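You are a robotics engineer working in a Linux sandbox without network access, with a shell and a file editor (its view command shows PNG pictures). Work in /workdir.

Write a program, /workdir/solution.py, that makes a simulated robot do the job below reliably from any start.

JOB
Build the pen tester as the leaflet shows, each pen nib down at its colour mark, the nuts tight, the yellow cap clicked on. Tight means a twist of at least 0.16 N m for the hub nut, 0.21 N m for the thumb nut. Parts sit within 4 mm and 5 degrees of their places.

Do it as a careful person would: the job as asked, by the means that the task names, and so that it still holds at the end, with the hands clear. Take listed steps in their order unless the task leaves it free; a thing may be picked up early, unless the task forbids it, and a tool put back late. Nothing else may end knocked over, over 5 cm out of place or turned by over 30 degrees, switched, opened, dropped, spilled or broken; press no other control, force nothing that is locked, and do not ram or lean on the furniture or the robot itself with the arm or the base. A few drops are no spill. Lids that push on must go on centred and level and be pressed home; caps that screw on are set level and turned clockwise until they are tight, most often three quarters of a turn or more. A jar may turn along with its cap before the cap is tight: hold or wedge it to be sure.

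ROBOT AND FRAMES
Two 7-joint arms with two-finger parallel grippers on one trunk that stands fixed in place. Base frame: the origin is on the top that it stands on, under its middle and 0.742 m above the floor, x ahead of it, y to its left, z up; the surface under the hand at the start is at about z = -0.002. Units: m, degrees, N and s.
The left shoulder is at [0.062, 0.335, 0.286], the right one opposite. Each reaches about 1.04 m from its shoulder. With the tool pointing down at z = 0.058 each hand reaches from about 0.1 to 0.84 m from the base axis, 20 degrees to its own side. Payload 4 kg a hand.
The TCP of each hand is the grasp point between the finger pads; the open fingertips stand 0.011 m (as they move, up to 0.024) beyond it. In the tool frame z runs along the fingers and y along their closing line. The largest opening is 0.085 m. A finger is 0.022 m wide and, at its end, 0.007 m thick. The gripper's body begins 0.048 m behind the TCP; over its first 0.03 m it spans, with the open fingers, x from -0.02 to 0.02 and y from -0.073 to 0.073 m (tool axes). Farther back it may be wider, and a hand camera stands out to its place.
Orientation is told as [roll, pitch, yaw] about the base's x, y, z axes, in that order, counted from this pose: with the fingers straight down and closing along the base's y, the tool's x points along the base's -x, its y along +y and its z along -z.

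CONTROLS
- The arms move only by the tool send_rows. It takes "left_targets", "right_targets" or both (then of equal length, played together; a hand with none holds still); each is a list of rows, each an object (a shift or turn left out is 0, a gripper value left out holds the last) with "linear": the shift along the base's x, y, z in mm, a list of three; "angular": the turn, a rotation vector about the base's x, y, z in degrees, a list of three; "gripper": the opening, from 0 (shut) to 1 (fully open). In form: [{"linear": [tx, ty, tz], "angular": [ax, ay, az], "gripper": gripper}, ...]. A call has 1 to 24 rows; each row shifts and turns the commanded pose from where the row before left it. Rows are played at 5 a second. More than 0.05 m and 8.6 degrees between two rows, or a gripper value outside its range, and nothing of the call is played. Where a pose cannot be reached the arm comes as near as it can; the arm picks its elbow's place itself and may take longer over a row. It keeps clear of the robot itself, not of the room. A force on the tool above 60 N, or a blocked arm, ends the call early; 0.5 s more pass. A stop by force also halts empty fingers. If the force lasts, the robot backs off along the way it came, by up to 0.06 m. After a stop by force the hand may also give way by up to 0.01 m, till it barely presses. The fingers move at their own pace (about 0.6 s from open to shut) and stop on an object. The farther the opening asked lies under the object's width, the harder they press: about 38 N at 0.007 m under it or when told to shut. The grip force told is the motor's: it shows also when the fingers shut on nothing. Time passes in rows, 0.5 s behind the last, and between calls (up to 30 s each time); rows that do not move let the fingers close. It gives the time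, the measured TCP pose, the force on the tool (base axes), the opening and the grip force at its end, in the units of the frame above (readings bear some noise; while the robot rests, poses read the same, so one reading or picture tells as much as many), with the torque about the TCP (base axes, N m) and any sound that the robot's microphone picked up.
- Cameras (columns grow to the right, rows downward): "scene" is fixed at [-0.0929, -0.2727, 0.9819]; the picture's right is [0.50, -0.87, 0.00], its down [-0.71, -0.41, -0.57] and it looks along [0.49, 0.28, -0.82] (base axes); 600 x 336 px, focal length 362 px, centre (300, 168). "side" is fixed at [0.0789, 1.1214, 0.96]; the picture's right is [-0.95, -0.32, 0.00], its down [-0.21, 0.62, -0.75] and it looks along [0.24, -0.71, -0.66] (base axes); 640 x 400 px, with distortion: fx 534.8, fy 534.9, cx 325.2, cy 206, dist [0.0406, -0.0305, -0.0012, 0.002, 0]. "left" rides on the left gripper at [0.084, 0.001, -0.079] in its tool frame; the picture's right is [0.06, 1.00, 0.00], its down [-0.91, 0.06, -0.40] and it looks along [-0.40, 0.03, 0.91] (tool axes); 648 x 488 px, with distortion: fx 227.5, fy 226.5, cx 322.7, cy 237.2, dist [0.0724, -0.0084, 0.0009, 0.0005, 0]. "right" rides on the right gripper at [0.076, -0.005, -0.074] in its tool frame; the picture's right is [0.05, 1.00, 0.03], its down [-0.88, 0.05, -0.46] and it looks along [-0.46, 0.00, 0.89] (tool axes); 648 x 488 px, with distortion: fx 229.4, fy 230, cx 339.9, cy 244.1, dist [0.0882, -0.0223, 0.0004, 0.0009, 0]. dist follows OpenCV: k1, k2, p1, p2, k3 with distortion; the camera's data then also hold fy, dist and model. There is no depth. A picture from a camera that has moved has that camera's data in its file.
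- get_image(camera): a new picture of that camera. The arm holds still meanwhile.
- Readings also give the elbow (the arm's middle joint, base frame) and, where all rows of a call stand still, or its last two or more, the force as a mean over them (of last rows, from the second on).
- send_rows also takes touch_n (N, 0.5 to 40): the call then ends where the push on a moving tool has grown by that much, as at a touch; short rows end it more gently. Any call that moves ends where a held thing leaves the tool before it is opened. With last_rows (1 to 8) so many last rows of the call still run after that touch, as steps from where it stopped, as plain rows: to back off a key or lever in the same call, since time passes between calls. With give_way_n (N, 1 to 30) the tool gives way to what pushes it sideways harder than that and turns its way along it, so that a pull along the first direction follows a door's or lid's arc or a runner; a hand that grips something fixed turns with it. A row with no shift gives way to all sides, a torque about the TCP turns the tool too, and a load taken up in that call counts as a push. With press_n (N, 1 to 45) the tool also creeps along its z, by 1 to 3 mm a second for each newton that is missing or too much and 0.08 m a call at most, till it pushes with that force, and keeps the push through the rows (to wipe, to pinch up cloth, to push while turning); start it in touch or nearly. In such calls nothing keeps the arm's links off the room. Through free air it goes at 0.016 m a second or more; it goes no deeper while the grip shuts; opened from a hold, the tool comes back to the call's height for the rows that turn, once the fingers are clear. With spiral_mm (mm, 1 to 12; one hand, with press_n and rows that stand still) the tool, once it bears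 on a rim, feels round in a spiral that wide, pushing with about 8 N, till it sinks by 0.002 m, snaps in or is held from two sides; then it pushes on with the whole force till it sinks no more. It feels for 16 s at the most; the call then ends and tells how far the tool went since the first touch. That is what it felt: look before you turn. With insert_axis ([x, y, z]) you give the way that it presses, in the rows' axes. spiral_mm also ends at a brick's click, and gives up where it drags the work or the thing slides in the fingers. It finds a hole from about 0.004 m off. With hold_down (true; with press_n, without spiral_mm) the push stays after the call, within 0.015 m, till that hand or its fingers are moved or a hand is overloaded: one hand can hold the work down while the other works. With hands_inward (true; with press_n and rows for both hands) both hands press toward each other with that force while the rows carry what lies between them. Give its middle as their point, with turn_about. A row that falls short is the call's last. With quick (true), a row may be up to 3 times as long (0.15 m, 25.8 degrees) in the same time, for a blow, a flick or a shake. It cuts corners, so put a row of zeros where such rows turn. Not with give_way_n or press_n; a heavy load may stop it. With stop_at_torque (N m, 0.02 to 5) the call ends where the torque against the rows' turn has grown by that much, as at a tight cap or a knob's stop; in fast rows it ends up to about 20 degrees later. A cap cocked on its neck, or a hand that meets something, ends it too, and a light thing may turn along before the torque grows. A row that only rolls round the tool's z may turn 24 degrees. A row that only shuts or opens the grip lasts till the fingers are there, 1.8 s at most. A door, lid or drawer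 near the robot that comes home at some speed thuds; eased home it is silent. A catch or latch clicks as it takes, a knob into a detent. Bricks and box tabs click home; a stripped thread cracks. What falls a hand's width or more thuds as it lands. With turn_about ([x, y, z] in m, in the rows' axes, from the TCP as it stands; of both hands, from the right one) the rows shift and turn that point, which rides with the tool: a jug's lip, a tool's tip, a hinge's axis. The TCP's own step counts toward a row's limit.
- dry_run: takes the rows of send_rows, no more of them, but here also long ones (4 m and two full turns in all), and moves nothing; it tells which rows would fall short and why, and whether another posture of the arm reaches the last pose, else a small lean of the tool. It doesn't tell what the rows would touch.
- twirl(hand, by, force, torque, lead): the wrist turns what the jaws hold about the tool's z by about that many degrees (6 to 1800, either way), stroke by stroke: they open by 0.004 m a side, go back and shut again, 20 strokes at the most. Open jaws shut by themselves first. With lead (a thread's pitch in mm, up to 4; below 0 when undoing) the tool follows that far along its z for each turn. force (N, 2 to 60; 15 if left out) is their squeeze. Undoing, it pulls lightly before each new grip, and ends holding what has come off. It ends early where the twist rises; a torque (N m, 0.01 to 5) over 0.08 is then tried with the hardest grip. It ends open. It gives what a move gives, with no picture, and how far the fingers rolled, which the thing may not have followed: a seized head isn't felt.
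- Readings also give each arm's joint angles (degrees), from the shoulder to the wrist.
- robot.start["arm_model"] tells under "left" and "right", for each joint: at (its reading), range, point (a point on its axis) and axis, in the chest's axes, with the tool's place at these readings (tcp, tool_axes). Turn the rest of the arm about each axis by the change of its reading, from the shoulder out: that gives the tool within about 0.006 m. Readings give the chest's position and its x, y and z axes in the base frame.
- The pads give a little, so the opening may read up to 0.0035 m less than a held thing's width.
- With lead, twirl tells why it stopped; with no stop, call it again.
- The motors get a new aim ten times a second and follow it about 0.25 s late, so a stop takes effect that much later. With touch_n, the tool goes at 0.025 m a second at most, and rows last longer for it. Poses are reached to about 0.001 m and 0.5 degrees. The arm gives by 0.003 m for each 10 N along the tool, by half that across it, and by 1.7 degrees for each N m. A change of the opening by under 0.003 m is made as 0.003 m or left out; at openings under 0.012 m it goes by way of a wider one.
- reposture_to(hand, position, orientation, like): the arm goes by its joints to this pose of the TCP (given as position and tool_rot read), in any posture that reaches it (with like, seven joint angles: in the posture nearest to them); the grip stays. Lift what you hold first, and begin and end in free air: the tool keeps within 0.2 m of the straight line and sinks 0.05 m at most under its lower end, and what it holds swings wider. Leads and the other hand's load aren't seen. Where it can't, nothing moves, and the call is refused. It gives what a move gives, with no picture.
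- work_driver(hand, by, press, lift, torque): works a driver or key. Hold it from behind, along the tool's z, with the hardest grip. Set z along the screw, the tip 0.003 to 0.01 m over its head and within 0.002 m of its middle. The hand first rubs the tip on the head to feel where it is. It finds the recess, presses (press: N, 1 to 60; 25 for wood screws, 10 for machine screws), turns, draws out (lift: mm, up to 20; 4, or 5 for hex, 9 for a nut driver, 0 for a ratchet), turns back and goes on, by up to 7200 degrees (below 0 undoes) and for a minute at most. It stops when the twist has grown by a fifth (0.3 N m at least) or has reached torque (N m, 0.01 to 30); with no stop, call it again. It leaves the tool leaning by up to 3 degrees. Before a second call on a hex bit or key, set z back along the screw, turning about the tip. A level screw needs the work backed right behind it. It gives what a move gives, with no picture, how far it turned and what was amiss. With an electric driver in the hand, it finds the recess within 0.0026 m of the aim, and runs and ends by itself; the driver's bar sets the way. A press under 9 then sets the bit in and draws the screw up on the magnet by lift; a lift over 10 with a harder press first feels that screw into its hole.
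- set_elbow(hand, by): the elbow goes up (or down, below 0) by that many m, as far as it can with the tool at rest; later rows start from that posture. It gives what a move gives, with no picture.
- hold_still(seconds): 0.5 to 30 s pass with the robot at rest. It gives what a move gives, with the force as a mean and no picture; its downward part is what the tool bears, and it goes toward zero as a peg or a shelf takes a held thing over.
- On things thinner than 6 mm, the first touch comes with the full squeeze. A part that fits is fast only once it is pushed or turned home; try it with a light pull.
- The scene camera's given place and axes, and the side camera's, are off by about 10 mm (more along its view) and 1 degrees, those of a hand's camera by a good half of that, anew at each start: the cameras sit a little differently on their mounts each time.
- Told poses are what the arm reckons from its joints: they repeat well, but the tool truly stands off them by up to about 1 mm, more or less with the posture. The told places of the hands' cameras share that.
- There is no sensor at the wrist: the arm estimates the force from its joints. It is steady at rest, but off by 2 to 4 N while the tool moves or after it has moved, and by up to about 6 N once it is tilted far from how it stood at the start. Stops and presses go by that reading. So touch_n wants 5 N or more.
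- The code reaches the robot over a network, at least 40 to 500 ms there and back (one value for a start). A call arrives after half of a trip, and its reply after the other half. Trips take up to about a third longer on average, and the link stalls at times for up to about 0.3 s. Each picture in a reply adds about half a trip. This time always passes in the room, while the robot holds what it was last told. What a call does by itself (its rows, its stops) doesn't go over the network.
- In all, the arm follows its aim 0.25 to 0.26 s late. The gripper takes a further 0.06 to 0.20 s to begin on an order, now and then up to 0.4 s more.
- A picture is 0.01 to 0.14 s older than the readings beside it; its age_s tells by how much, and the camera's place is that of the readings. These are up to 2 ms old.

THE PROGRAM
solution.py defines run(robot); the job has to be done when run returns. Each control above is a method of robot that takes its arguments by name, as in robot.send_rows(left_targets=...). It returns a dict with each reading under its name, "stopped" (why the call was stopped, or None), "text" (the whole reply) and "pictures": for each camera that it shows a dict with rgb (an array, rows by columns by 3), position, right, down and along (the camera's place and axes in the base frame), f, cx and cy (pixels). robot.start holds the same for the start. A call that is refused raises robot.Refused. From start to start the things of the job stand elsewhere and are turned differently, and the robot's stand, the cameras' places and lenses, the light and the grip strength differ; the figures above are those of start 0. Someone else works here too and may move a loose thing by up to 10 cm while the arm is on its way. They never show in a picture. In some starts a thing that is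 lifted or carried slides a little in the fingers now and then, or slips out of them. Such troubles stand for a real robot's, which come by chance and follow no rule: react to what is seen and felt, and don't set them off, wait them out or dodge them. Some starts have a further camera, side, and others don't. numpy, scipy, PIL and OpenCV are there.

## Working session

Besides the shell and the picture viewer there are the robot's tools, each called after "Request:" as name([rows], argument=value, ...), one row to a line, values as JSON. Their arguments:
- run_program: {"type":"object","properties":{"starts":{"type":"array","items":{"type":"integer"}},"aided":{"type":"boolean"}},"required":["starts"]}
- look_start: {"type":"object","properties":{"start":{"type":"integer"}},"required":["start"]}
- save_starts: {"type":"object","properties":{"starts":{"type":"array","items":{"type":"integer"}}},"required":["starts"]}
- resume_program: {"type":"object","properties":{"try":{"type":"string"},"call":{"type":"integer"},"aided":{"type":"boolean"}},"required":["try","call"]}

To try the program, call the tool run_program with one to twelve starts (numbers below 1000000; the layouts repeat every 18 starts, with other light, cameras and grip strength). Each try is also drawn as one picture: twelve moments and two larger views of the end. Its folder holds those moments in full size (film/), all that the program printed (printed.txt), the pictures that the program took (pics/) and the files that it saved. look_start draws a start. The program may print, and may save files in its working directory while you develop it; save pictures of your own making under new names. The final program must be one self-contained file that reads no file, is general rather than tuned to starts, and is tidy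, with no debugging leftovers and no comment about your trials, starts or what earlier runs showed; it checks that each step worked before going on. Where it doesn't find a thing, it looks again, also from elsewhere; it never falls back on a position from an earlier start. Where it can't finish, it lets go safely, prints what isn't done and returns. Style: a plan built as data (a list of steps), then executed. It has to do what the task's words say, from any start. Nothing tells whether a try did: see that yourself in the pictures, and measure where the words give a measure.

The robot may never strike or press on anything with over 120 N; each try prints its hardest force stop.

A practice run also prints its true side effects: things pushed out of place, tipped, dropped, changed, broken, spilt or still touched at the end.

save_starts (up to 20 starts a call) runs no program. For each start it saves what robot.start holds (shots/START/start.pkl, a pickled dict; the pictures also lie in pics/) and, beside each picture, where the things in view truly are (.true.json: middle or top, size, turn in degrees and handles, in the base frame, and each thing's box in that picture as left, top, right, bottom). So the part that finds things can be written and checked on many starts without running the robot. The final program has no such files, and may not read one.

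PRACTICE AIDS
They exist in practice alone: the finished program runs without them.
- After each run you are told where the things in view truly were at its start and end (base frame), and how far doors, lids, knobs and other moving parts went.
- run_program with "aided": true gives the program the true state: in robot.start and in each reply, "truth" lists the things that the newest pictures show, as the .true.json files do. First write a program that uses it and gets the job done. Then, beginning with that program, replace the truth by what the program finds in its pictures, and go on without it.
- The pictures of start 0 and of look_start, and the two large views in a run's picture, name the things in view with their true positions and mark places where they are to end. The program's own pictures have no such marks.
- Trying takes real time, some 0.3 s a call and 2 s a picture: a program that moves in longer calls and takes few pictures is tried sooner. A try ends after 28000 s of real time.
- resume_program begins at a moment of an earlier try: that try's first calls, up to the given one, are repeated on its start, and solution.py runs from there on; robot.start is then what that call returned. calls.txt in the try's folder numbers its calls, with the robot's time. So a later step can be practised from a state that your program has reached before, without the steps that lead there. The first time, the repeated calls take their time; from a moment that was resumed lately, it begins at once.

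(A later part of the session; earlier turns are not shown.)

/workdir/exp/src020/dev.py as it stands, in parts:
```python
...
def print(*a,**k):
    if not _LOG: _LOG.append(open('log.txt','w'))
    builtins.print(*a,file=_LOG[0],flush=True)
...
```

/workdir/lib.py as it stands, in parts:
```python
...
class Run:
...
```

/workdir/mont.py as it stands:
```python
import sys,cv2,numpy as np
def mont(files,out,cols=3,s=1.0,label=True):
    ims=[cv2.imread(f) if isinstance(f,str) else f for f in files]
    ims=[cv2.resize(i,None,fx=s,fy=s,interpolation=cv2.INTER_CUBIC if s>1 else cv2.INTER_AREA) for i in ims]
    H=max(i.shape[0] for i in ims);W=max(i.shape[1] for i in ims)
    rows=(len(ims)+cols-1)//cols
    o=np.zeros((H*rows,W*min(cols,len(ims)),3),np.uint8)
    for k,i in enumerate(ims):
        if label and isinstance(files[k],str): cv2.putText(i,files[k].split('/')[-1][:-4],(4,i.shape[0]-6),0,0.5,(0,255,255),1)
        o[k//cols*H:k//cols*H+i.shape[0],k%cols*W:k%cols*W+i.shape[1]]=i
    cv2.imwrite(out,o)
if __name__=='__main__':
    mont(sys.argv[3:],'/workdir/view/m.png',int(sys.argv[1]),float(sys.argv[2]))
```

```bash
cd /workdir && cat src/45_search.py src/40_bench.py
```

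```text
# ---------------------------------------------------------------------------
# Finding parts in pictures
# ---------------------------------------------------------------------------

def sightings(views, model, lean, level):
    """Places where one of the pictures may show the model resting at that lean on that level, best first."""
    first = model.resting(level * UP, 0, lean)
    reach = BRIDGE_LENGTH / 2 if model.kind == "bridge" else first.lies * max(model.height / 2, 0.015)
    shapes = [model.resting(level * UP, yaw, lean) for yaw in np.linspace(0, 360, 1 + int(1400 * reach), endpoint=False)]
    z = first.middle[2] if first.lies else level + model.height
    outlines = [shape.in_sight((z + 0.3) * UP, shape.lies) for shape in shapes]
    found = []
    for view in views:
        half = np.clip(0.38, 1.1 * (view.eye[2] - z), 1.8 * (view.eye[2] - z))
        if half < 0.05:
            continue
        grid = Grid(view.eye, (half, half), half / (127 if reach > 0.03 else 255))
        edges = grid.edges(view, z)
        best, which = np.zeros(edges.shape, np.float32), np.zeros(edges.shape, int)
        for number, outline in enumerate(outlines):
            score = grid.matches(edges, *outline)
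            which[score > best], best = number, np.maximum(best, score)
        for row, column in np.argwhere((best == cv2.dilate(best, np.ones((15, 15)))) & (best > 0.17)):
            found.append((best[row, column], shapes[which[row, column]].moved(grid.points(column, row, 0.0)), view))
    scores, places = np.array([item[0] for item in found]), np.array([item[1].middle for item in found])

    def backing(item):
        return item[0] + np.sort(scores[np.linalg.norm(places - item[1].middle, axis=1) < 0.004])[-2:].sum()

    return [item[1:] for item in sorted(found, key=backing, reverse=True)[:1000]]


def confirmed(sighted, views, support, solids, most=24, rise=0.0002):
    """The sightings over the support that hold up in further pictures, as (likeness, part)."""
    tried, found = [], []
    for part, view in sighted:
        if (len(tried) == most or any(np.linalg.norm(part.top - top) < 0.005 for top in tried)
                or support.distance(np.array([*part.middle[:2], support.centre[2]])) > 0
                or not part.has_room(solids) or part.likeness([view]) < 0.15):
            continue
        tried.append(part.top)
        best = part.best_views(views, solids)
        if len(best) > 1:
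            turn = 0.1 * (part.lies or part.kind == "bridge")
            part = part.nudged(best, (0.003, 0.003, 0), solids=solids) if part.lies else part
            part = part.fitted(best, [0.002, 0.002, rise, 0, 0, turn], solids=solids)
            wrong = part.reversed_in(part.best_views(views, solids, 8 if part.lies else 3))
            found.append((part.likeness(best, solids), part.flipped() if wrong else part))
        else:
            found.append((min(SURE, 0.7 * part.likeness(best, solids)), part))
    return found


def barrels(view, colour):
    """The eye and the rays to both ends of each long patch of that colour, which print may cut in two."""
    mask = colour_is(np.log(view.smooth + 8) @ TONES - view.table_tone, colour).astype(np.uint8)
    blobs = cv2.findContours(cv2.morphologyEx(mask, cv2.MORPH_OPEN, None), cv2.RETR_EXTERNAL, cv2.CHAIN_APPROX_SIMPLE)[0]
    for pair in itertools.combinations_with_replacement(sorted(blobs, key=cv2.contourArea)[-5:], 2):
        centre, sides, turn = cv2.minAreaRect(np.concatenate(pair))
        if 3 * min(sides) < max(sides) < 11 * min(sides):
            along = max(sides) / 2 * heading(turn + 90 * (sides[0] < sides[1]))[:2]
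            yield view.eye, view.rays(np.array([centre - along, centre + along])) @ view.place(view.fix)[1].T


def toppled_pens(views, model, solids):
    """The pen at any slant, from where two pictures show the ends of its barrel, as (likeness, part)."""
    start, end = model.scale * np.array(BARREL)
    patches, guesses, found = [patch for view in views[-30:] for patch in barrels(view, model.colour)], [], []
    for (first, (eye, rays)), way in itertools.product(itertools.combinations(patches, 2), (1, -1)):
        ends, gaps, angles = meet(*first, eye, rays[::way])
        miss = np.abs(gaps).sum() + abs(np.linalg.norm(ends[0] - ends[1]) - end + start)
        if angles.min() > 0.2 and miss < 0.015:
            guesses.append((miss, ends))
    for _, ends in sorted(guesses, key=lambda guess: guess[0])[:6]:
        for axis in unit(ends - ends[::-1]):
            pen = model.along(ends.mean(0) + axis * (start + end) / 2, axis)
            best = pen.best_views(views, solids, 4)
            if len(best) > 1:
                pen = pen.fitted(best, [0.003] * 3 + [0.05] * 3, solids=solids, reaches=(6, 4, 3, 2, 1.5, 1))
                axis = unit(pen.axes[:, 2] * [1, 1, abs(pen.lean - 90) > 4])
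                found.append((pen.likeness(best, solids), pen.along(pen.middle + axis * pen.height / 2, axis)))
    return found


def propped_up(views, model, bench, solids):
    """The plate or the bridge leaning on something, from its hub or its holes at any height, as (likeness, part)."""
    views = sorted(views, key=lambda view: np.linalg.norm(view.eye - model.top))[:10]
    ring, seen, rings = Part("hub" if model.kind == "plate" else "hole", model.scale, model.top), [], []
    for level in bench.level + np.arange(0.01, 0.14, 0.008):
        seen += confirmed(sightings(views, ring, 0, level)[:80], views, bench.table, solids, 8, 0.004)
    for likeness, part in sorted(seen, key=lambda item: -item[0]):
        if likeness > SURE / 2 and all(np.linalg.norm(part.top - top) > 0.008 for top in rings):
            rings.append(part.top)
    ticks, guesses, found = np.radians(np.arange(-36, 37, 3)), [], []
    if model.kind == "plate":
        guesses = [[model.put(top, np.eye(3)).moved(0, (x, y, 0)) for x in ticks for y in ticks] for top in rings[:4]]
    else:
        holes = itertools.combinations([x * model.scale for x, _ in BRIDGE_HOLES[1:4]], 2)
        for (first, second), (a, b) in itertools.product(holes, itertools.permutations(rings[:16], 2)):
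            if abs(np.linalg.norm(b - a) - second + first) < 0.003:
                way = unit(b - a)
                bridge = model.put(a - first * way, turned(bearing(way), -math.degrees(math.asin(way[2]))))
                guesses.append([bridge.moved(0, roll * way) for roll in ticks])
    for parts in guesses:
        best = parts[len(parts) // 2].best_views(views, solids, 4)
        if len(best) > 1:
            part = max(parts, key=lambda part: sum(view.edge_score(*part.outline(view.eye, False)) for view in best))
            part = part.fitted(best, [0.002] * 3 + [0.05] * 3, solids=solids, reaches=(5, 3, 2, 1.5, 1))
            found.append((part.likeness(best, solids),
                          part.along(part.top, part.axes[:, 2]) if model.kind == "plate" else part))
    return found


def on_its_pin(seat, rise, views, solids):
    """The part at its seat or caught up to `rise` over it, as (likeness, part)."""
    low, best = -seat.shape.proud - 0.002, seat.best_views(views, solids)
    if len(best) < 2:
        return []
    aside = 0.002 + seat.shape.sway
    part = seat.moved((rise + low) / 2 * UP).nudged(best, (aside, aside, (rise - low) / 2), solids=solids)
    return [(part.likeness(best, solids), part)]


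def find_parts(bench, views, fallen, sure=SURE):
    """Enter the missing parts that the pictures show, standing or `fallen` as well. Returns the doubtful ones."""
    solids, found = bench.solids(), []
    for model in {part.name: part for part in bench.missing}.values():
        if model.kind == "pen":
            found += confirmed(sightings(views, model, 0, bench.level + RACK_FLOOR * bench.scale), views,
                               bench.table, [solid for solid in solids if solid not in bench.rack])
            found += toppled_pens(views, model, solids) if fallen else []
        for support, lean in itertools.product(bench.supports(model) if fallen else [bench.table], model.leans(fallen)):
            found += confirmed(sightings(views, model, lean, support.ceiling), views, support, solids)
        if bench.seat and bench.seat.name == model.name:
            found += on_its_pin(bench.seat, bench.rise(bench.seat) - HOVER, views, solids)
        plain = any(likeness > 1.5 * SURE and part.name == model.name for likeness, part in found)
        if fallen and not plain and model.kind in ("plate", "bridge"):
            found += propped_up(views, model, bench, solids)
    entered, doubtful = [], []
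    for likeness, part in sorted(found, key=lambda item: -item[0] * (0.85 if item[1].lean > 150 else 1)):
        wanted = [model for model in bench.missing if model.name == part.name]
        if likeness > 0.25: print('   cand', part.name, round(likeness, 2), part.middle, round(part.lean), bool(wanted), part.has_room(entered))  # DEV
        if likeness > SURE / 2 and wanted and part.has_room(entered):
            entered += part.solids()
            if likeness > min(sure, 0.82 * SURE if part.lies else SURE):
                bench.missing.remove(min(wanted, key=lambda model: np.linalg.norm(model.top - part.top)))
                bench.loose.append(part)
            else:
                doubtful.append(part)
    bench.find_rack()
    return doubtful
# ---------------------------------------------------------------------------
# The workplace
# ---------------------------------------------------------------------------

def largest_patch(mask, least_width):
    mask = cv2.morphologyEx(mask.astype(np.uint8), cv2.MORPH_OPEN,
                            cv2.getStructuringElement(cv2.MORPH_ELLIPSE, (least_width, least_width)))
    count, labels, sizes, _ = cv2.connectedComponentsWithStats(mask)
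    return labels == (1 + sizes[1:, cv2.CC_STAT_AREA].argmax() if count > 1 else 1)


def like_table(tones):
    return (np.abs(tones[..., 1]) < 0.1) & (np.abs(tones[..., 2] - 0.05) < 0.14) & (tones[..., 0] != 0)


class Bench:
    """What is known of the table, the tester's base, the leaflet and the parts."""

    def __init__(self, views):
        spots = calibrate(views)
        balance(views)
        self.find_base(views)
        self.leaflet = self.find_leaflet(views, spots)
        if (self.leaflet[0].centre - self.origin) @ self.axes[:, 1] < 0:
            self.axes = self.axes @ turned(180)
        self.table = self.find_table(views)
        self.rack, self.missing, self.loose, self.built, self.places, self.seat = [], [], [], {}, {}, None

    def at(self, x, y, z=0.0):
        """A point given in the kit's nominal measures from the middle of the base's top."""
        return self.origin + self.axes @ [x, y, z] * self.scale

    @property
    def level(self):
        return self.origin[2] - BASE_SIZE[2] * self.scale

    def find_base(self, views):
        grid = Grid((0.35, 0), (0.5, 0.9), 0.004)
        blueness = -grid.tones(views, BASE_SIZE[2])[..., 1:].sum(-1)
        cells = grid.cells(BASE_SIZE[2])[largest_patch(blueness > 0.75 * cv2.blur(blueness, (31, 31)).max(), 17)]
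        (x, y), (length, width), yaw = cv2.minAreaRect(cells[:, :2].astype(np.float32))
        guess = [x, y, BASE_SIZE[2] - 0.005, yaw + 90 * (length < width), (length + width + 0.006) / BASE_SIZE[:2].sum()]
        found, quality = fit_outline(views, lambda p, eye: rectangle(p[:3], turned(p[3]), *BASE_SIZE[:2] * p[4]),
                                     guess, [0.005, 0.005, 0.005, 2, 0.02], (5, 3, 2, 1.5))
        if quality < 0.2 or abs(found[4] - 1) > 0.15:
            raise Setback("the tester's base was not found")
        self.origin, self.axes, self.scale = found[:3], turned(found[3]), found[4]

    def measure_base(self, views, height=None):
        """Take the base's exact place and size from close pictures of its pins and, if known, its top's height."""
        def pins(p):
            return {place: Part("shaft" if place == "shaft" else "stud", p[4], p[:3] + turned(p[3]) @ pin * p[4])
                    for place, pin in PINS.items()}

        def rim(p, eye):
            return rectangle(p[:3], turned(p[3]), *BASE_SIZE[:2] * p[4])

        def tips(p, eye):
            return joined(edges for pin in pins(p).values() for edges in (pin.face(), pin.sides(eye)))

        found = [*self.origin[:2], height or self.origin[2], bearing(self.axes[:, 0]), self.scale]
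        spread = [0.002, 0.002, 1e-6 if height else 0.003, 0.5, 0.01]
        for outline in (rim, tips):
            found, quality = fit_outline(views, outline, found, spread, (4, 3, 2, 1.5, 1))
        print('   base quality', quality)  # DEV
        if quality < 0.25:
            raise Setback("the pins on the base were not found")
        self.origin, self.axes, self.scale, self.places = found[:3], turned(found[3]), found[4], pins(found)
        self.table.centre[2] = self.level - self.table.half[2]

    def find_leaflet(self, views, spots):
        """The leaflet with its stand, from the sloping plane that its printed spots lie in."""
        spots = spots[spots[:, 2] > self.level + 0.02]
        if len(spots) < 20:
            raise Setback("the leaflet was not found")
        a, b, c = np.random.default_rng(0).choice(spots, (3, 300))
        normals = unit(np.cross(b - a, c - a))
        near = np.abs(np.einsum("pij,pj->pi", spots - a[:, None], normals)) < 0.004
        spots = spots[near[np.argmax(near.sum(1) * (np.abs(np.abs(normals[:, 2]) - 0.5) < 0.35))]]
        middle = np.median(spots, 0)
        normal = np.linalg.svd(spots - spots.mean(0), full_matrices=False)[2][2]
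        normal *= np.sign(normal[2])
        middle += normal * ((spots.mean(0) - middle) @ normal)
        across = unit(np.cross(UP, normal))
        axes = np.column_stack([across, np.cross(normal, across), normal])
        foot = middle - axes[:, 1] * (middle[2] - self.level) / axes[2, 1]
        offsets = np.arange(-0.5, 0.5, 0.004)
        strip = foot + offsets[:, None, None] * across + np.linspace(0.01, 0.05, 6)[:, None] * axes[:, 1]
        votes = sum((view.shows(strip) * (1 - 2 * like_table(view.tones(strip)))).sum(1) for view in views)
        total = np.cumsum(np.where(votes > 0, 1, -4))
        half = len(offsets) // 2
        left, right = offsets[total[:half].argmin()], offsets[half + total[half:].argmax()] + 0.004
        length = (right - left) / math.sqrt(2) + 0.01
        if not 0.2 < length < 0.45:
            raise Setback("the leaflet's outline is unclear")
        return [Solid(foot + axes @ [(left + right) / 2, length / 2, -depth * length / 2],
                      ((right - left) / 2, share * length / 2, depth * length / 2), 0, axes)
                for share, depth in ((1.0, 0.2), (0.75, 0.5), (0.4, 0.85))]

    def find_table(self, views):
        grid = Grid(self.origin, (1.2, 0.8), 0.005, self.axes)
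        bare = largest_patch(like_table(grid.tones(views, self.level)), 5)
        ends = [np.flatnonzero(bare.sum(axis) > 0.2 * bare.sum(axis).max())[[0, -1]] for axis in (0, 1)]
        low, high = grid.points(*ends, self.level - 0.5)
        return Solid((low + high) / 2, (high - low) @ self.axes / 2 + 0.5 * UP, 0, self.axes)

    def find_rack(self):
        pens = [part.top for part in self.loose if part.kind == "pen" and not part.lies]
        if len(pens) == 3 and not self.rack:
            centre = [*np.mean(pens, 0)[:2], self.level]
            self.rack = [Solid(centre, self.scale * np.array(half), 0, self.axes) for half in RACK_HALVES]

    def base(self):
        return Solid(self.at(0, 0, -BASE_SIZE[2] / 2), BASE_SIZE * self.scale / 2, 0, self.axes)

    def pins(self):
        return [Solid.rod(self.at(x, y), self.at(x, y, z), 0.0034 * self.scale) for x, y, z in PINS.values()]

    def fixtures(self):
        """All that stays where it is. Walls are taken to stand behind the table and near its ends."""
        (length, depth, _), centre = self.table.half, self.table.centre
        walls = [Solid(centre + self.axes @ place, (1, 1, 2), 0, self.axes)
                 for place in ((0, depth + 1.005, 0), (length + 1.2, 0, 0), (-length - 1.2, 0, 0))]
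        lugs = Solid(self.at(0, 0, -BASE_SIZE[2]), (BASE_SIZE[0] * self.scale / 2 + 0.024, 0.012, 0.007), 0, self.axes)
        return [*walls, self.base(), lugs, *self.pins(), *self.leaflet, *self.rack, *stand_solids()]

    def solids(self, *left_out):
        return self.fixtures() + [solid for part in (*self.loose, *self.built.values())
                                  if not any(map(part.same, left_out)) for solid in part.solids()]

    def mouth(self, place):
        """The uppermost thing at a place of the tester, on which the next part there is centred."""
        return max([self.places[place], *(part for (at, _), part in self.built.items() if at == place)],
                   key=lambda part: part.top[2])

    def rise(self, part):
        """How far the part has to go up to be clear of what it sits on or in."""
        tops = [solid.ceiling for solid in self.solids(part) if solid.distance(part.core()).min() < 0]
        return max([part.lowest, *tops]) - part.lowest + HOVER

    def rests(self, part, leans, near):
        """Ways to set the part down at roomy places of the table, not far from a point."""
        solids, cells, rests = self.solids(part), self.free_cells(0.03), []
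        room = np.min([solid.distance(cells) for solid in solids] + [-0.6 * self.table.distance(cells - 0.5 * UP)], 0)
        merit = np.minimum(room, 0.1) * (cells[:, 0] > 0.1) - 0.1 * np.linalg.norm(cells - near, axis=1)
        for _ in range(10):
            cell = cells[merit.argmax()]
            merit[np.linalg.norm(cells - cell, axis=1) < 0.12] = -1
            rests += [part.resting(np.array([*cell[:2], self.level]), yaw, lean) for lean in leans
                      for yaw in range(0, 360, 30 if lean % 180 or part.kind == "bridge" else 360)]
        return [rest for rest in rests if clearance(rest.balls()[:, :3], rest.balls()[:, 3], solids) > 0.015]

    def supports(self, part):
        """The level faces on which the part may come to rest."""
        studs = Solid(self.at(0, 0, PINS["left stud"][2]) - 0.001 * UP, (0.13, 0.025, 0.001), 0, self.axes)
        wide = [other for other in (*self.loose, *self.built.values()) if other.kind in ("plate", "bridge")]
        return [self.table, self.base(), *(other.solids()[-1] for other in wide)] + [studs] * (part.kind == "bridge")

    def take(self, part):
        self.loose = [other for other in self.loose if not other.same(part)]

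    def accept(self, part, place):
        """Enter the part as fitted if it sits at the seat that is to be filled."""
        off, proud = part.top - self.seat.top, part.shape.proud
        if (part.fallen or np.hypot(*off[:2]) > 0.005 + 2 * part.shape.sway
                or not -0.005 - proud < off[2] < 0.0035 + proud / 4):
            return False
        self.take(part)
        self.built[place, part.kind], self.seat = part if proud else part.moved(-off * UP), None
        return True

    def lose(self, part):
        """Note that the part is no longer where it was thought to be."""
        self.take(part)
        self.missing.append(part)

    def ground(self, height=0.0):
        return Solid((0, 0, self.level + height - 1), (3, 3, 1))

    def free_cells(self, step=0.04):
        """Places on the table that no fixture covers and that an arm may reach."""
        cells = Grid(self.table.centre, self.table.half[:2], step, self.axes).cells(self.level + 0.015).reshape(-1, 3)
        reach = np.min([np.linalg.norm((cells - shoulder)[:, :2], axis=1) for shoulder in SHOULDER.values()], 0)
        return cells[(self.table.distance(cells - 0.1 * UP) < -0.01) & (reach < 0.82)
                     & (np.min([solid.distance(cells) for solid in self.fixtures()], 0) > 0.012)]
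```

```bash
cd /workdir && grep -v "^  #" runs/022_start95/log.txt | sed -n 1,16p | cut -c1-140; grep -n "cand\|DOUBT" runs/022_start95/log.txt | awk -F: '{print $1}' | tr '\n' ' '; cat lib.py; python3 - <<'E'
from lib import *
R=Run('022_start95')
for n in R.ns[:3]:
    for t in R.log[n][2].get('truth') or []:
        print(n,t['name'],np.round(t['centre'],3),t.get('tilt'))
    break
E
```

```text
===== Step(action='survey', part=None, place=None) try 0 call 0
   base quality 0.5574140525945331
   base0 [0.3073 0.0878 0.0356] -84.82671980789272 1.035948113574633
   base quality 0.5502806163969494
   base [0.3073 0.0879 0.0352] -84.81839875152288 1.0372243214368722 -0.0011373482591881673 [array([-0.0058,  0.0007, -0.0024, -0.0066,  0.0
   cand wheel 0.81 [ 0.045  -0.0981  0.0124] 0 True True
   cand bush 0.75 [-0.0014  0.4581  0.0166] 0 True True
   cand bush 0.72 [0.1529 0.1459 0.0166] 0 True True
   cand plate 0.69 [0.2442 0.4194 0.011 ] 0 True True
   cand bush 0.65 [0.4476 0.0291 0.0165] 0 True True
   cand bridge 0.64 [ 0.1974 -0.2638  0.0052] 0 True True
   cand pillar 0.62 [ 0.4122 -0.3327  0.0377] 0 True True
   cand hub nut 0.58 [ 0.3095 -0.3926  0.0062] 0 True True
   cand blue pen 0.55 [0.3986 0.3569 0.0754] 0 True True
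   cand weight 0.52 [0.1279 0.2175 0.0113] 0 True True
   cand weight 0.49 [0.222  0.5536 0.0114] 0 True True
135 136 137 138 139 140 141 142 143 144 145 146 147 148 149 150 151 152 153 154 155 156 157 158 159 160 161 162 163 164 165 166 167 168 169 170 171 172 173 174 175 176 177 178 179 180 181 182 import glob,pickle,sys,time,types
for _f in sorted(glob.glob('/workdir/src/[0-9]*.py')): exec(compile(open(_f).read(),_f,'exec'))
np.set_printoptions(suppress=True,precision=4,linewidth=200)
from mont import mont
def plane(v,o,a,b,ra,rb,res,grid=0.01):
    A=np.arange(ra[0],ra[1],res);B=np.arange(rb[1],rb[0],-res)
    P=np.array(o)+A[None,:,None]*np.array(a)+B[:,None,None]*np.array(b)
    uv=v.project(P).astype(np.float32)
    im=cv2.remap(v.rgb[:,:,::-1].copy(),uv[...,0],uv[...,1],cv2.INTER_CUBIC)
    im=(255*(im/255.)**0.7).astype(np.uint8); o=im.copy()
    for g in np.arange(np.ceil(ra[0]/grid),ra[1]/grid):
        x=int(round((g*grid-ra[0])/res)); cv2.line(o,(x,0),(x,9999),(0,255,255))
        if g%2==0: cv2.putText(im,str(int(round(g*grid*1000))),(x-8,10),0,0.35,(0,0,255))
    for g in np.arange(np.ceil(rb[0]/grid),rb[1]/grid):
        x=int(round((rb[1]-g*grid)/res)); cv2.line(o,(0,x),(9999,x),(0,255,255)); cv2.putText(im,str(int(round(g*grid*1000))),(0,x+3),0,0.35,(0,0,255))
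    return cv2.addWeighted(im,0.85,o,0.15,0)
def elev(v,xy,ra,rb,res,grid=0.01):
    d=np.array([xy[0],xy[1],0])-v.eye; d[2]=0; d=unit(d)
    return plane(v,[xy[0],xy[1],0],np.cross(d,[0,0,1]),[0,0,1],ra,rb,res,grid)
def crop(v,P,half=40,z=4,pts=None):
    c=v.project(np.array(P,float)); M=np.array([[z,0,half*z-c[0]*z],[0,z,half*z-c[1]*z]])
    im=cv2.warpAffine(v.rgb[:,:,::-1].copy(),M,(round(2*half*z),)*2,flags=cv2.INTER_CUBIC)
    if pts is not None:
        for u,s in zip((v.project(pts)-c+half)*z,v.shows(pts)): cv2.circle(im,(int(round(u[0])),int(round(u[1]))),0,(0,255,0) if s else (0,0,255),1)
    return im
def load4():
    log=pickle.load(open('/workdir/runs/004_start3/log.pkl','rb')); y=pickle.load(open('/workdir/exp/fix4.pkl','rb'))
    tt={h:np.zeros(3,np.float32) for h in SIDE}; fix={'left':y[:6],'right':y[6:12]}
    V=[View(l[2],types.SimpleNamespace(hand=l[0],camera_fix=fix[l[0]],table_tone=tt[l[0]],position=l[3],axes=Rotation.from_euler('xyz',l[4],degrees=True).as_matrix()@TOOL_DOWN,opening=0.085)) for l in log]
    for v,d in zip(V,y[14:].reshape(-1,3)): v.told_eye+=d
    return V
def loadlog(d,upto=None):
    log=pickle.load(open(f'/workdir/runs/{d}/log.pkl','rb'))
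    arms={h:Arm(types.SimpleNamespace(start=log[0][2]),h) for h in SIDE}; V=[]
    for i,(n,k,r) in enumerate(log[:upto]):
        if n=='get_image':
            if k['camera'] in SIDE: V.append(View(r['pictures'][k['camera']],arms[k['camera']])); V[-1].n=i; V[-1].truth=r.get('truth')
        elif isinstance(r,dict) and 'left_position' in r:
            for a in arms.values(): a.reply=r
    return V
TRUE={0:(.274,-.002),1:(.281,-.003),2:(.308,-.002),3:(.308,-.004),4:(.279,-.003),5:(.296,0.),6:(.274,-.004),7:(.298,-.001),8:(.292,-.005),9:(.3,-.003),10:(.268,-.003),11:(.305,-.005),12:(.27,-.002),13:(.272,-.006),14:(.271,-.003),15:(.266,-.004),16:(.281,-.007),17:(.304,-.009)}
def things(V):
    T={}
    for v in V:
        for t in v.truth or []: T[(t['name'],tuple(np.round(t['centre'],2)))]=t
    return list(T.values())
def scene(s,run='012'):
    import os
    f=f'/workdir/cache/{run}_{s}.pkl'; V=loadlog(f'{run}_start{s}')
    if not os.path.exists(f):
        B=Bench(V[:14]); calibrate(V); B.measure_base(V[-4:])
        pickle.dump((B,{v.hand:(v.fix,v.table_tone) for v in V}),open(f,'wb'))
    B,c=pickle.load(open(f,'rb'))
    for v in V: v.fix[:],v.table_tone[:]=c[v.hand]
    return V,B
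NAME={'drive wheel':'wheel','thrust bearing':'bearing','test plate':'plate','pillar':'pillar','pen bridge':'bridge','guide bush':'bush','test pen':'pen','pen weight':'weight','shaft cap':'cap'}
import io,os
REC=types.SimpleNamespace(n=0,truth=None); NOTES=[]
class _U(pickle.Unpickler):
    def persistent_load(s,n): return REC if n=='robot' else globals()[n]
Builder.dead_ends=[]
def loads(b): return _U(io.BytesIO(b)).load()
class Run:
    def __init__(s,d):
        s.d=d=f'/workdir/runs/{d}'; s.log=pickle.load(open(d+'/log.pkl','rb')); s.ck=pickle.load(open(d+'/ckpt.pkl','rb')); s.notes=loads(open(d+'/notes.pkl','rb').read())
        ns=[i for i,l in enumerate(s.log) if l[0]=='get_image']
        fs=sorted((f for f in os.listdir(d+'/pics') if f.endswith('png')),key=lambda f:int(f.split('_')[0]))
        fs=fs[len(s.log[0][2].get('pictures') or []):]
        if len(fs)!=len(ns): print('PICS',len(fs),len(ns))
        s.files=dict(zip(ns,fs)); s.ns=ns
        s.arms={a.hand:a for a in s.state(1e9).arms} if s.ck else {h:Arm(types.SimpleNamespace(start=s.log[0][2]),h) for h in SIDE}
    def state(s,n): return loads(s.ck[max([k for k in s.ck if k<=n] or [min(s.ck)])])[0]
    def view(s,n):
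        _,k,r=s.log[n]; a=s.arms[k['camera']]
        a.reply=next(l[2] for l in s.log[n::-1] if isinstance(l[2],dict) and 'left_position' in l[2])
        v=View({**r['pictures'][a.hand],'rgb':cv2.imread(f'{s.d}/pics/{s.files[n]}')[...,::-1].copy()},a); v.n=n; v.truth=r.get('truth'); return v
    def views(s,a,b): return [s.view(n) for n in s.ns if a<=n<=b]
def label(im,t): cv2.putText(im,str(t),(3,12),0,0.42,(0,255,255)); return im
6 drive wheel [ 0.045 -0.098  0.013] 0
6 thrust bearing [ 0.362 -0.127  0.006] 0
6 test plate [0.244 0.419 0.012] 0
6 pillar [ 0.465 -0.176  0.038] 0
6 pillar [ 0.412 -0.333  0.038] 0
6 pen bridge [ 0.197 -0.263  0.006] 0
6 guide bush [-0.001  0.459  0.017] 0
6 test pen [0.393 0.415 0.076] 1
6 pen weight [0.222 0.554 0.012] 0
6 guide bush [0.448 0.029 0.017] 0
6 test pen [0.398 0.358 0.076] 1
6 pen weight [ 0.327 -0.235  0.012] 0
6 guide bush [0.153 0.146 0.017] 0
6 test pen [0.388 0.472 0.076] 1
6 pen weight [0.128 0.217 0.012] 0
6 shaft cap [ 0.267 -0.217  0.008] 0
```

View /workdir/runs/022_start95/film.png

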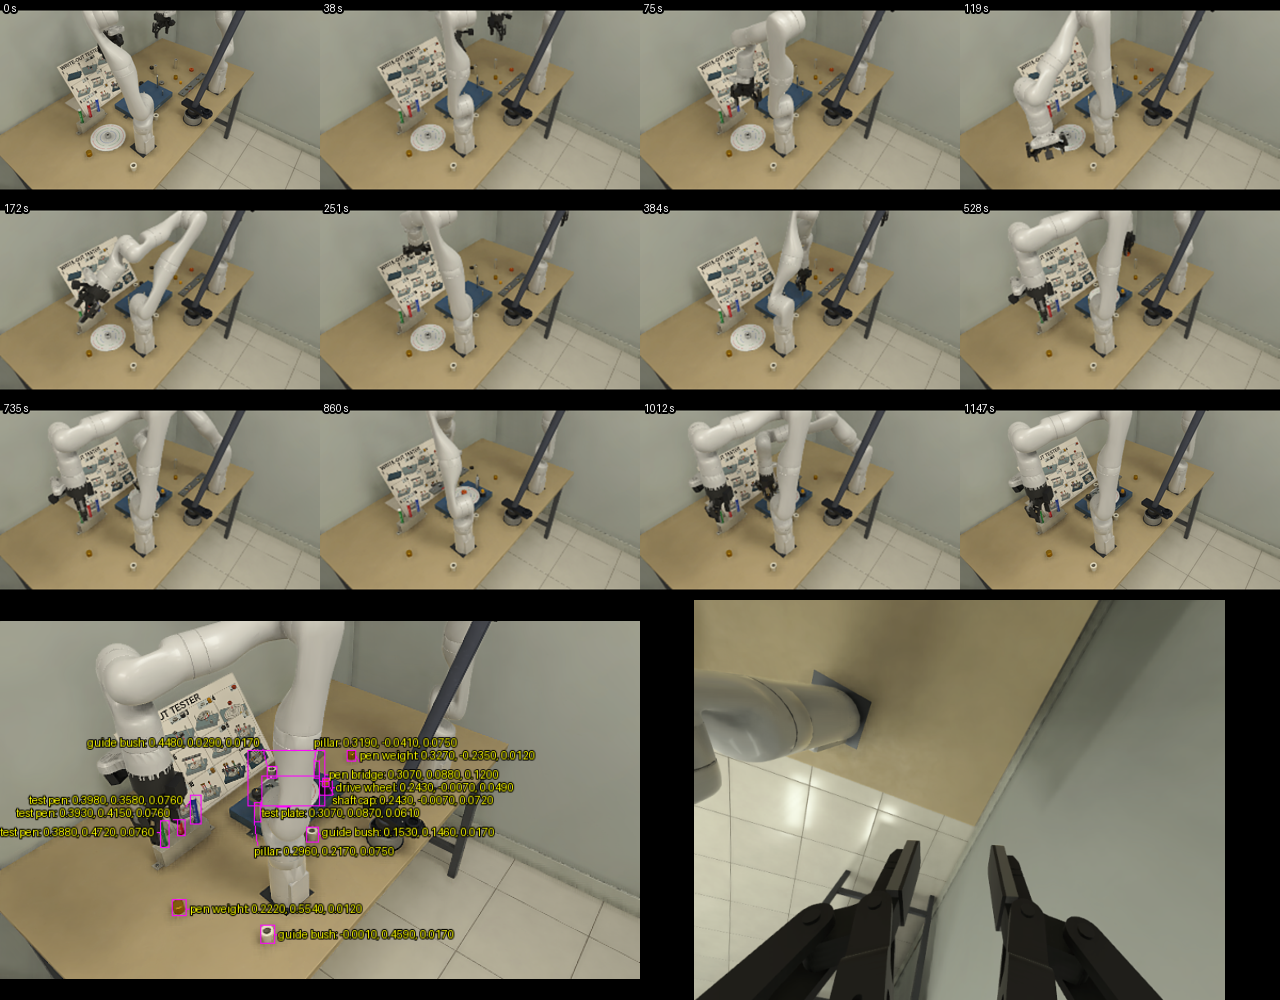

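```bash
cd /workdir && cat src/35_part.py | sed -n 1,292p
```

```text
# ---------------------------------------------------------------------------
# Parts
# ---------------------------------------------------------------------------

def colour_is(tones, colour):
    """Which tones are nearer to this colour than to any other, with the benefit of the doubt. Orange counts as red."""
    tones = 0.8 * tones + 0.2 * np.array(COLOURS[colour]) + [0.12 * (colour == "pale"), 0.0, 0.0]
    gaps = [np.linalg.norm((tones - other) * [0.5, 1, 0.7], axis=-1) for other in COLOURS.values()]
    return np.argmin(gaps, 0) == list(COLOURS).index(colour)


class Part:
    """A part of the kit. `top` is the middle of its top face and its z axis points out of that face."""

    def __init__(self, name, scale, top, axes=np.eye(3)):
        colour, self.kind = name.split() if name.endswith(" pen") else (None, name)
        self.name, self.scale, self.shape = name, scale, KINDS[self.kind]
        self.top, self.axes = np.array(top, float), np.array(axes, float)
        self.colour = colour or self.shape.colour
        radii, ends = scale * np.array(self.shape.body).T
        self.sections = list(zip(radii, [0.0, *ends], ends))
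        self.radius, self.height = radii[0], ends[-1]
        self.reversible = self.shape.top == self.shape.bottom
        self.blind_bore = scale * np.array(self.shape.bottom[len(self.shape.top):])

    def put(self, top, axes):
        return Part(self.name, self.scale, top, axes)

    def along(self, top, axis):
        return self.put(top, Solid.rod(top, top + axis, 0).axes)

    def moved(self, shift, turn=(0.0, 0.0, 0.0)):
        return self.put(self.top + shift, cv2.Rodrigues(np.array(turn, float))[0] @ self.axes)

    def flipped(self):
        return self.put(self.below(self.height), self.axes * [1, -1, -1])

    def resting(self, place, yaw, lean):
        """The part resting on a level support, its middle over the place."""
        part = self.put(place, turned(yaw, lean))
        return part.moved(place - [*part.middle[:2], part.lowest])

    def below(self, depth):
        return self.top - depth * self.axes[:, 2]

    @property
    def middle(self):
        return self.below(self.height / 2)

    @property
    def lean(self):
        return math.degrees(math.acos(np.clip(self.axes[2, 2], -1, 1)))

    @property
    def yaw(self):
        return bearing(self.axes[:, 1]) - 90

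    @property
    def lowest(self):
        return min(self.below(depth)[2] - radius * math.sin(math.radians(self.lean))
                   for radius, *depths in self.sections for depth in depths)

    @property
    def lies(self):
        return 30 < self.lean < 150

    @property
    def fallen(self):
        return self.lean > 30

    @property
    def lying_lean(self):
        return 80.0 if self.kind == "bush" else 90.0

    def leans(self, fallen):
        """The leans at which it stands by itself, or lies as well."""
        standing = [] if self.kind == "pen" else [0.0] if self.reversible or self.kind == "plate" else [0.0, 180.0]
        return standing + [self.lying_lean] * (fallen and self.kind not in ("plate", "bridge"))

    def same(self, other):
        return self.kind == other.kind and np.linalg.norm(self.middle - other.middle) < 0.012

    def core(self):
        """Points along its length."""
        half = self.axes[:, 0] * BRIDGE_LENGTH * self.scale / 2 if self.kind == "bridge" else self.top - self.middle
        return np.linspace(self.middle - half, self.middle + half, 60)

    @property
    def width(self):
        """For a part in the tool frame: how far apart it keeps the fingers."""
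        return self.height if abs(self.axes[1, 2]) > 0.7 else 2 * self.radius

    def by_sides(self, slant):
        """The part in the tool frame, gripped so that it is upright when the hand is tilted by `slant`."""
        sine, cosine = math.sin(math.radians(slant)), math.cos(math.radians(slant))
        depth = (self.sections[0][2] / 2 if abs(cosine) < 0.3
                 else self.shape.grip * self.scale - PAD * abs(sine) if cosine > 0 else 0.0025 + PAD * abs(sine))
        past = (min(self.radius - 0.002, 0.013) - PAD * abs(cosine)) * (abs(sine) > 0.3)
        axes = TOOL_DOWN @ turned(0, -slant)
        return self.put(tip_depth(2 * self.radius) * UP + axes @ [past * np.sign(sine), 0, depth], axes)

    def by_ends(self, yaw):
        part = self.put(np.zeros(3), turned(yaw, 90))
        return part.moved((tip_depth(self.height) - 0.3 * self.sections[-1][0]) * UP - part.middle)

    def bite(self):
        """For a part in the tool frame: how far inside the pads' edges it bears on them."""
        line = np.linspace(self.below(0.001), self.below(self.sections[0][2] - 0.001), 40)
        inside = np.minimum(tip_depth(self.width) - line[:, 2], PAD - np.abs(line[:, 0])).max()
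        return inside + 0.3 * self.radius * (abs(self.axes[1, 2]) > 0.7 or self.kind == "bridge")

    def grips(self):
        """All the ways to hold it."""
        grips = [self.by_sides(slant) for slant in range(-180, 180, 5)]
        if self.kind == "bridge":
            return grips + [grip.put(grip.top, grip.axes * [-1, -1, 1]) for grip in grips]
        offsets = (0, -0.004, 0.004, -0.007, 0.007)
        pairs = [(grip, grip.moved(off * grip.axes[:, 0])) for grip in grips for off in offsets[1:]]
        grips += [aside for grip, aside in pairs if abs(grip.axes[0, 2]) < 0.2 or aside.bite() > grip.bite() + 0.0012]
        if self.height < FULL_OPENING - 0.003:
            grips += [self.by_ends(yaw).moved([off, 0, 0]) for yaw in (-90, 90) for off in offsets]
        return [grip for grip in grips if grip.bite() > 0.001]

    def hand_poses(self, grip):
        """The poses at which a hand with that grip has the part just here."""
        x, y, z = grip.axes[:, 2]
        slant, pitch = np.degrees([math.atan2(x, -z), math.atan2(-self.axes[2, 0], self.axes[2, 2])])
        if abs(y) > 0.7:
            turns, tilts = -math.copysign(90, y), np.arange(-30, 31, 5) if self.lies else np.zeros(0)
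        elif self.kind == "bridge":
            turns, tilts = np.array([180 * (grip.axes[1, 1] < 0)]), slant + pitch * np.sign(grip.axes[1, 1])
        elif 3 < self.lean < 177:
            turns, tilts = np.array([0, 180]), slant + np.array([pitch, -pitch])
        else:
            turns, tilts = np.arange(0, 360, 10), slant + self.lean
        return pose_for(self.middle, grip.middle, wrap(self.yaw + turns), wrap(tilts))

    def has_room(self, solids):
        return all(solid.distance(self.middle) > 0.45 * min(self.radius, self.height / 2) for solid in solids)

    def solids(self, margin=0.0):
        if self.kind == "bridge":
            half = np.array([BRIDGE_LENGTH * self.scale / 2, self.radius, self.height / 2])
            return [Solid(self.middle, half + margin, 0, self.axes)]
        return [Solid(self.below((a + b) / 2), (0, 0, (b - a) / 2 + margin), radius + margin, self.axes)
                for radius, a, b in self.sections]

    def balls(self):
        """Balls [x, y, z, radius] that fill the part."""
        if self.kind == "bridge":
            points = rectangle(self.middle, self.axes, BRIDGE_LENGTH * self.scale, 2 * self.radius - 0.012)[0]
            return np.column_stack([points, np.full(len(points), self.height / 2)])[::3]
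        rings = [circle(self.below(depth), ring, self.axes, 3 + int(ring / 0.003))[0]
                 for radius, a, b in self.sections for depth in np.arange(b - 0.003, a, -0.02)
                 for ring in np.linspace(radius - 0.003, 0, 2 + int(radius / 0.04))]
        return np.array([(*point, 0.003) for ring in rings for point in ring])

    def face(self, upper=True):
        """The edges on its top or its bottom face."""
        centre = self.below(0.0 if upper else self.height)
        if self.kind == "bridge":
            holes = [circle(centre + x * self.scale * self.axes[:, 0], radius * self.scale, self.axes, 24)
                     for x, radius in BRIDGE_HOLES]
            return joined([rectangle(centre, self.axes, BRIDGE_LENGTH * self.scale, 2 * self.radius), *holes])
        return joined([circle(centre, radius * self.scale, self.axes, count) for radius, count
                       in zip(self.shape.top if upper else self.shape.bottom, (48, 32))] or [np.zeros((2, 0, 3))])

    def sides(self, eye):
        """The edges of its round body: each section's two flanks as seen from the eye, and its rims."""
        edges, axis = [], self.axes[:, 2]
        toward = eye - self.top - axis * ((eye - self.top) @ axis)
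        for radius, a, b in self.sections:
            near = min(0.95, radius / max(np.linalg.norm(toward), 1e-6))
            for side in (-1, 1):
                out = radius * (near * unit(toward) + side * math.sqrt(1 - near ** 2) * np.cross(axis, unit(toward)))
                edges.append(segment(self.below(a) + out, self.below(b) + out, 2 + round((b - a) / self.scale / 0.002)))
            if a == 0 and b < self.height:
                edges.append(circle(self.below(b), radius, self.axes, 32))
        return joined(edges)

    def outline(self, eye, whole):
        """Edges to look for: those of the whole part, or just the clear ones on its upper side."""
        edges = [circle(self.below(depth * self.scale), radius * self.scale, self.axes, 48 + int(500 * radius))
                 for radius, depth in LEDGES.get(self.kind, ())]
        if whole and self.kind not in ("bridge", "plate"):
            edges += [self.face(self.lean >= 90), self.sides(eye)]
            edges += [circle(self.below(depth * self.scale), self.radius, self.axes) for depth in BANDS.get(self.kind, ())]
        return joined([self.face(self.lean < 90), *edges])

    def skin(self):
        """Points of its surface that show its colour, and the surface's normals there."""
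        radius, _, end = self.sections[0]
        axis, out = self.axes[:, 2], circle(0, 1, self.axes, 16)[0]
        if self.kind == "pen":
            return joined((self.below(share * end) + radius * out, out) for share in (0.08, 0.13, 0.18, 0.23))
        rings = [(self.top + 0.8 * radius * out, axis + 0 * out),
                 (self.below(self.height) + 0.8 * self.sections[-1][0] * out, -axis + 0 * out)]
        return joined(rings * (self.kind != "wheel")
                      + [(self.below(share * end) + radius * out, out) for share in (0.35, 0.65)])

    def tones(self, views, solids=()):
        """The tones of the skin that faces the cameras."""
        points, normals = self.skin()
        return np.concatenate([view.tones(points)[((unit(view.eye - points) * normals).sum(1) > 0.25)
                                                  & view.shows(points) & ~hidden(view.eye, points, solids)]
                               for view in views])

    def in_sight(self, eye, whole, solids=()):
        points, tangents = self.outline(eye, whole)
        free = ~hidden(eye, points, [*solids, *self.solids(-0.0004)])
        return points[free], tangents[free]

    def spots(self):
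        """A few points that have to be in sight for the part to be recognised."""
        face = self.face(self.lean < 90)[0]
        return (self.middle + self.skin()[0][::4]) / 2 if self.lies or not len(face) else face[::4]

    def best_views(self, views, solids=(), count=3):
        """The nearest views that have it in plain sight."""
        spots = self.spots()
        good = (view for view in sorted(views, key=lambda view: np.linalg.norm(view.eye - self.middle))
                if unit(view.eye - self.middle)[2] > 0.4 and view.shows(spots).mean() > 0.6
                and (view.shows(spots) & ~hidden(view.eye, spots, solids)).mean() > 0.6)
        return list(itertools.islice(good, count))

    def nudged(self, views, reach, frame=np.eye(3), whole=None, solids=(), step=0.0007):
        """The part at the shift, within `reach` along each of the frame's axes, that suits the pictures best."""
        ticks = [step * np.arange(-round(far / step), round(far / step) + 1) for far in reach]
        shifts = np.array(list(itertools.product(*ticks))) @ frame.T
        score = -0.06 * np.linalg.norm(shifts, axis=1) / max(reach)
        for view in views:
            points, tangents = self.in_sight(view.eye, self.fallen if whole is None else whole, solids)
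            if len(points) > 8:
                score += view.edge_score(points + shifts[:, None], tangents) / len(views)
        return self.moved(shifts[score.argmax()])

    def fitted(self, views, spread, frame=np.eye(3), whole=None, solids=(), reaches=(3, 2, 1.5, 1)):
        """The part laid onto the pictures' edges; `spread` limits its shifts and turns along the frame's axes."""
        whole = self.fallen if whole is None else whole
        change, _ = fit_outline(
            views, lambda p, eye: self.moved(frame @ p[:3], frame @ p[3:]).outline(eye, whole),
            np.zeros(6), np.maximum(spread, 1e-7), reaches, [*solids, *self.solids(-0.0004)])
        return self.moved(frame @ change[:3], frame @ change[3:])

    def sunk(self, view):
        """For a part in the fingers: how far the hand's camera clearly shows it to have slid down."""
        points, tangents = self.in_sight(view.eye, True)
        rims, sinks = np.abs(tangents[:, 2]) < 0.9, np.arange(-0.002, 0.016, 0.0005)
        aside = 0.0005 * np.array(list(itertools.product(range(-2, 3), range(-1, 2), [0]))) @ view.tool.T
        scores = view.edge_score(points[rims] + (aside - sinks[:, None, None] * UP)[:, :, None], tangents[rims]).max(1)
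        return sinks[scores.argmax()] * (scores.max() > 1.4 * max(0.05, scores[sinks < 0.002].max()) + 0.05)

    def swung(self, view):
        """For a pen in the fingers: the pen at the lean at which the picture shows its barrel's colour to end."""
        def colour(pen, depth):
            out = circle(0, 1, pen.axes)[0]
            points = pen.below(depth * self.scale) + self.radius * out[np.argsort(out @ (view.eye - pen.top))[-16:]]
            return np.mean(view.tones(points) @ COLOURS[self.colour]) if view.shows(points).all() else np.nan

        pens = [self.moved(0, turn * view.tool[:, 1]) for turn in np.linspace(-0.05, 0.05, 51)]
        fades = np.nan_to_num([colour(pen, BARREL[1] - 0.002) - colour(pen, BARREL[1] + 0.002) for pen in pens])
        return pens[fades.argmax()] if fades.max() > 0.08 else self

    def edge_score(self, view, whole, solids=()):
        points, tangents = self.in_sight(view.eye, whole, solids)
        return view.edge_score(points, tangents) if len(points) > 8 else 0.0

    def reversed_in(self, views):
        """Whether the pictures show its flange or its blind bore at the other end."""
        if self.kind == "bush" and not self.lies:
            rim = circle(self.below(self.height * self.fallen), self.shape.top[0] * self.scale)
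            flange_up = np.mean([view.edge_score(*rim) for view in views])
            return flange_up > 0.42 if self.fallen else flange_up < 0.24
        shifts, votes = 0.0006 * np.array(list(itertools.product((-1, 0, 1), repeat=3))), 0.0
        for view, radius, side in itertools.product(views, self.blind_bore, (-1, 1)):
            end = self.middle + side * (self.top - self.middle)
            points, tangents = circle(end, radius, self.axes)
            facing = max(0.0, side * unit(view.eye - end) @ self.axes[:, 2] - 0.25) * view.shows(points).all()
            votes += side * facing * (view.edge_score(points + shifts[:, None], tangents).max() - 0.22)
        return votes > 0.015

    def likeness(self, views, solids=()):
        """How surely the pictures show this part just here and this way up, from about 0 to 1."""
        if not views:
            return 0.0
        shape = np.mean([self.edge_score(view, self.fallen, solids) for view in views])
        for radius in self.blind_bore:
            bore = circle(self.top, radius, self.axes)
            shape -= 0.5 * max(0.0, np.mean([view.edge_score(*bore) * (unit(view.eye - self.top) @ self.axes[:, 2] > 0.3)
                                             for view in views]))
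        fitting = colour_is(self.tones(views, solids), self.colour)
        return shape * min(1.0, (2 * fitting.sum() + 1) / (len(fitting) + 1))
```

```bash
cd /workdir && cat src/00_head.py; grep -n "def stand_solids" -A14 src/*.py | cut -d- -f3- | cut -c1-160
```

```text
"""Build the write-out pen tester with a two-armed robot."""
import contextlib
import functools
import itertools
import math
from collections import namedtuple

import cv2
import numpy as np
from scipy import fft
from scipy.optimize import least_squares
from scipy.spatial.transform import Rotation

UP = np.array([0.0, 0.0, 1.0])

# ---------------------------------------------------------------------------
# The kit, in metres at its nominal size; the true size is measured on the base.
# ---------------------------------------------------------------------------

# body: (radius, depth of its lower end) for each round section from the top down;
# top, bottom: radii of the circles seen on those faces; grip: how far down the fingers go;
# seat: the height of its top over the base once it is fitted; proud: how much higher it rests at first;
# sway: how far it may lean aside there.
Kind = namedtuple("Kind", "body top bottom colour grip seat proud sway", defaults=(0.0, 0.0, 0.0, 0.0))
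KINDS = {
    "bearing": Kind(((0.018, 0.012),), (0.018, 0.0061), (0.018, 0.0061), "pale", 0.0095, 0.012),
    "wheel": Kind(((0.020, 0.026),), (0.0151, 0.0054), (0.0151, 0.0054), "black", 0.018, 0.026),
    "plate": Kind(((0.016, 0.0185), (0.090, 0.024)), (0.0157, 0.0059), (0.090,), "pale", 0.015, 0.036),
    "cap": Kind(((0.009, 0.016),), (0.0078,), (0.009, 0.0045), "yellow", 0.011, 0.0432, 0.0018),
    "hub nut": Kind(((0.0158, 0.014),), (0.0158, 0.005), (0.0158, 0.005), "red", 0.0105, 0.050, 0.0075),
    "pillar": Kind(((0.012, 0.075),), (0.0119, 0.0061), (0.0119, 0.0061), "pale", 0.026, 0.075),
    "bridge": Kind(((0.022, 0.012),), (), (), "pale", 0.0095, 0.087),
    "thumb nut": Kind(((0.0148, 0.014),), (0.0147, 0.005), (0.0147, 0.005), "black", 0.0105, 0.101, 0.0075),
    "bush": Kind(((0.015, 0.010), (0.011, 0.034)), (0.0146, 0.009), (0.0105, 0.0085), "pale", 0.008, 0.097),
    "pen": Kind(((0.0079, 0.1075), (0.006, 0.124), (0.003, 0.138)), (0.0072,), (), "pale", 0.026, 0.156, 0.0, 0.004),
    "weight": Kind(((0.014, 0.024),), (0.0131,), (0.014, 0.009), "yellow", 0.018, 0.1655, 0.0, 0.006),
    "shaft": Kind(((0.004, 0.008),), (0.0029,), (), "pale"),
    "stud": Kind(((0.004, 0.0155),), (0.0029,), (), "pale"),
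    "hub": Kind(((0.016, 0.002),), (0.0157, 0.0059), (), "pale"),
    "hole": Kind(((0.0119, 0.002),), (0.0119,), (), "pale"),
}
# Further circles that show from above: (radius, depth).
LEDGES = {"plate": ((0.090, 0.0185),), "pen": ((0.0079, 0.0053),), "shaft": ((0.004, 0.0012),),
          "stud": ((0.004, 0.0012), (0.005, 0.0155))}
# The depths of lines that run round a part's side.
BANDS = {"bearing": (0.0046, 0.0074)}
PEN_COLOURS = ("green", "blue", "red")
BARREL = (0.005, 0.104)  # the depths between which a pen shows its colour
BASE_SIZE = np.array([0.2987, 0.1987, 0.035])
# Pins on the base, whose y runs toward the leaflet: x, y and the tip's height over the base.
PINS = {"spindle": (0.0, 0.0, 0.0487), "shaft": (0.0862, -0.0698, 0.0359),
        "left stud": (-0.125, 0.0, 0.1003), "right stud": (0.125, 0.0, 0.1003)}
RACK_HALVES = ((0.088, 0.023, 0.052), (0.112, 0.012, 0.007))
RACK_FLOOR = 0.0045
THREAD_PITCH = 0.00125
TIGHT_TORQUE = {"hub nut": 0.16, "thumb nut": 0.21}
AMPLE_TORQUE = 0.42
BRIDGE_LENGTH = 0.286
BRIDGE_HOLES = ((-0.125, 0.0059), (-0.078, 0.0119), (-0.040, 0.0119), (0.059, 0.0119), (0.125, 0.0059))

# The robot (m, degrees).
SIDE = {"left": 1.0, "right": -1.0}
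SHOULDER = {hand: np.array([0.06, 0.33 * side, 0.2856]) for hand, side in SIDE.items()}
UPPER_ARM, FOREARM, WRIST_TO_TCP, KNUCKLE = 0.4208, 0.3143, 0.3095, 0.0571
JOINT_LOW = np.array([-165, -120, -90, 22, -88, -112, -168])
JOINT_HIGH = np.array([165, 120, 90, 143.5, 88, 114, 168])
ELBOW_STRAY = 0.00135  # how far the elbow swings out for each degree that the arm or the hand turns
FULL_OPENING = 0.085
TOOL_DOWN = np.diag([-1.0, 1.0, -1.0])
CAMERA = np.array([0.08, 0.0, -0.077])
PAD = 0.011
TRAVEL_GAP = 0.025
APPROACH = 0.04
HOVER = 0.012
PLAY = 0.014

TONES = np.array([[1 / 3, 1, 0.5], [1 / 3, -1, 0.5], [1 / 3, 0, -1]], np.float32)
# Brightness, redness and yellowness against the table.
COLOURS = {"pale": (-0.1, -0.04, -0.12), "black": (-1.1, -0.04, -0.15), "yellow": (-0.4, 0.14, 0.7),
           "red": (-0.55, 0.62, 0.45), "green": (-0.55, -0.5, 0.0), "blue": (-0.5, -0.15, -0.87),
           "teal": (-0.6, -0.3, -0.45)}
SURE = 0.33  # the likeness over which a part counts as found


src/10_geometry.py:166:def stand_solids():
    """The robot's own fixed parts: the mast and the two arms' feet."""
    solids = [Solid.rod((0, 0, -0.01), (0, 0, 0.05), 0.054), Solid.rod((0, 0, 0.05), (0, 0, 0.09), 0.046),
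              Solid((-0.02, 0, 0.103), (0.087, 0.025, 0.019), 0.006),
              Solid.rod((0, 0, 0.1), (-0.15, 0, 0.73), 0.02), Solid.rod((-0.13, 0, 0.73), (-0.13, 0, 1.1), 0.09)]
    for x, y, z in SHOULDER.values():
        solids += [Solid.rod((x, y, 0), (x, y, z + 0.05), 0.052), Solid((x, y, 0), (0.053, 0.053, 0.004)),
                   Solid((x - 0.04, y, 0.06), (0.025, 0.03, 0.06))]
    return solids
```

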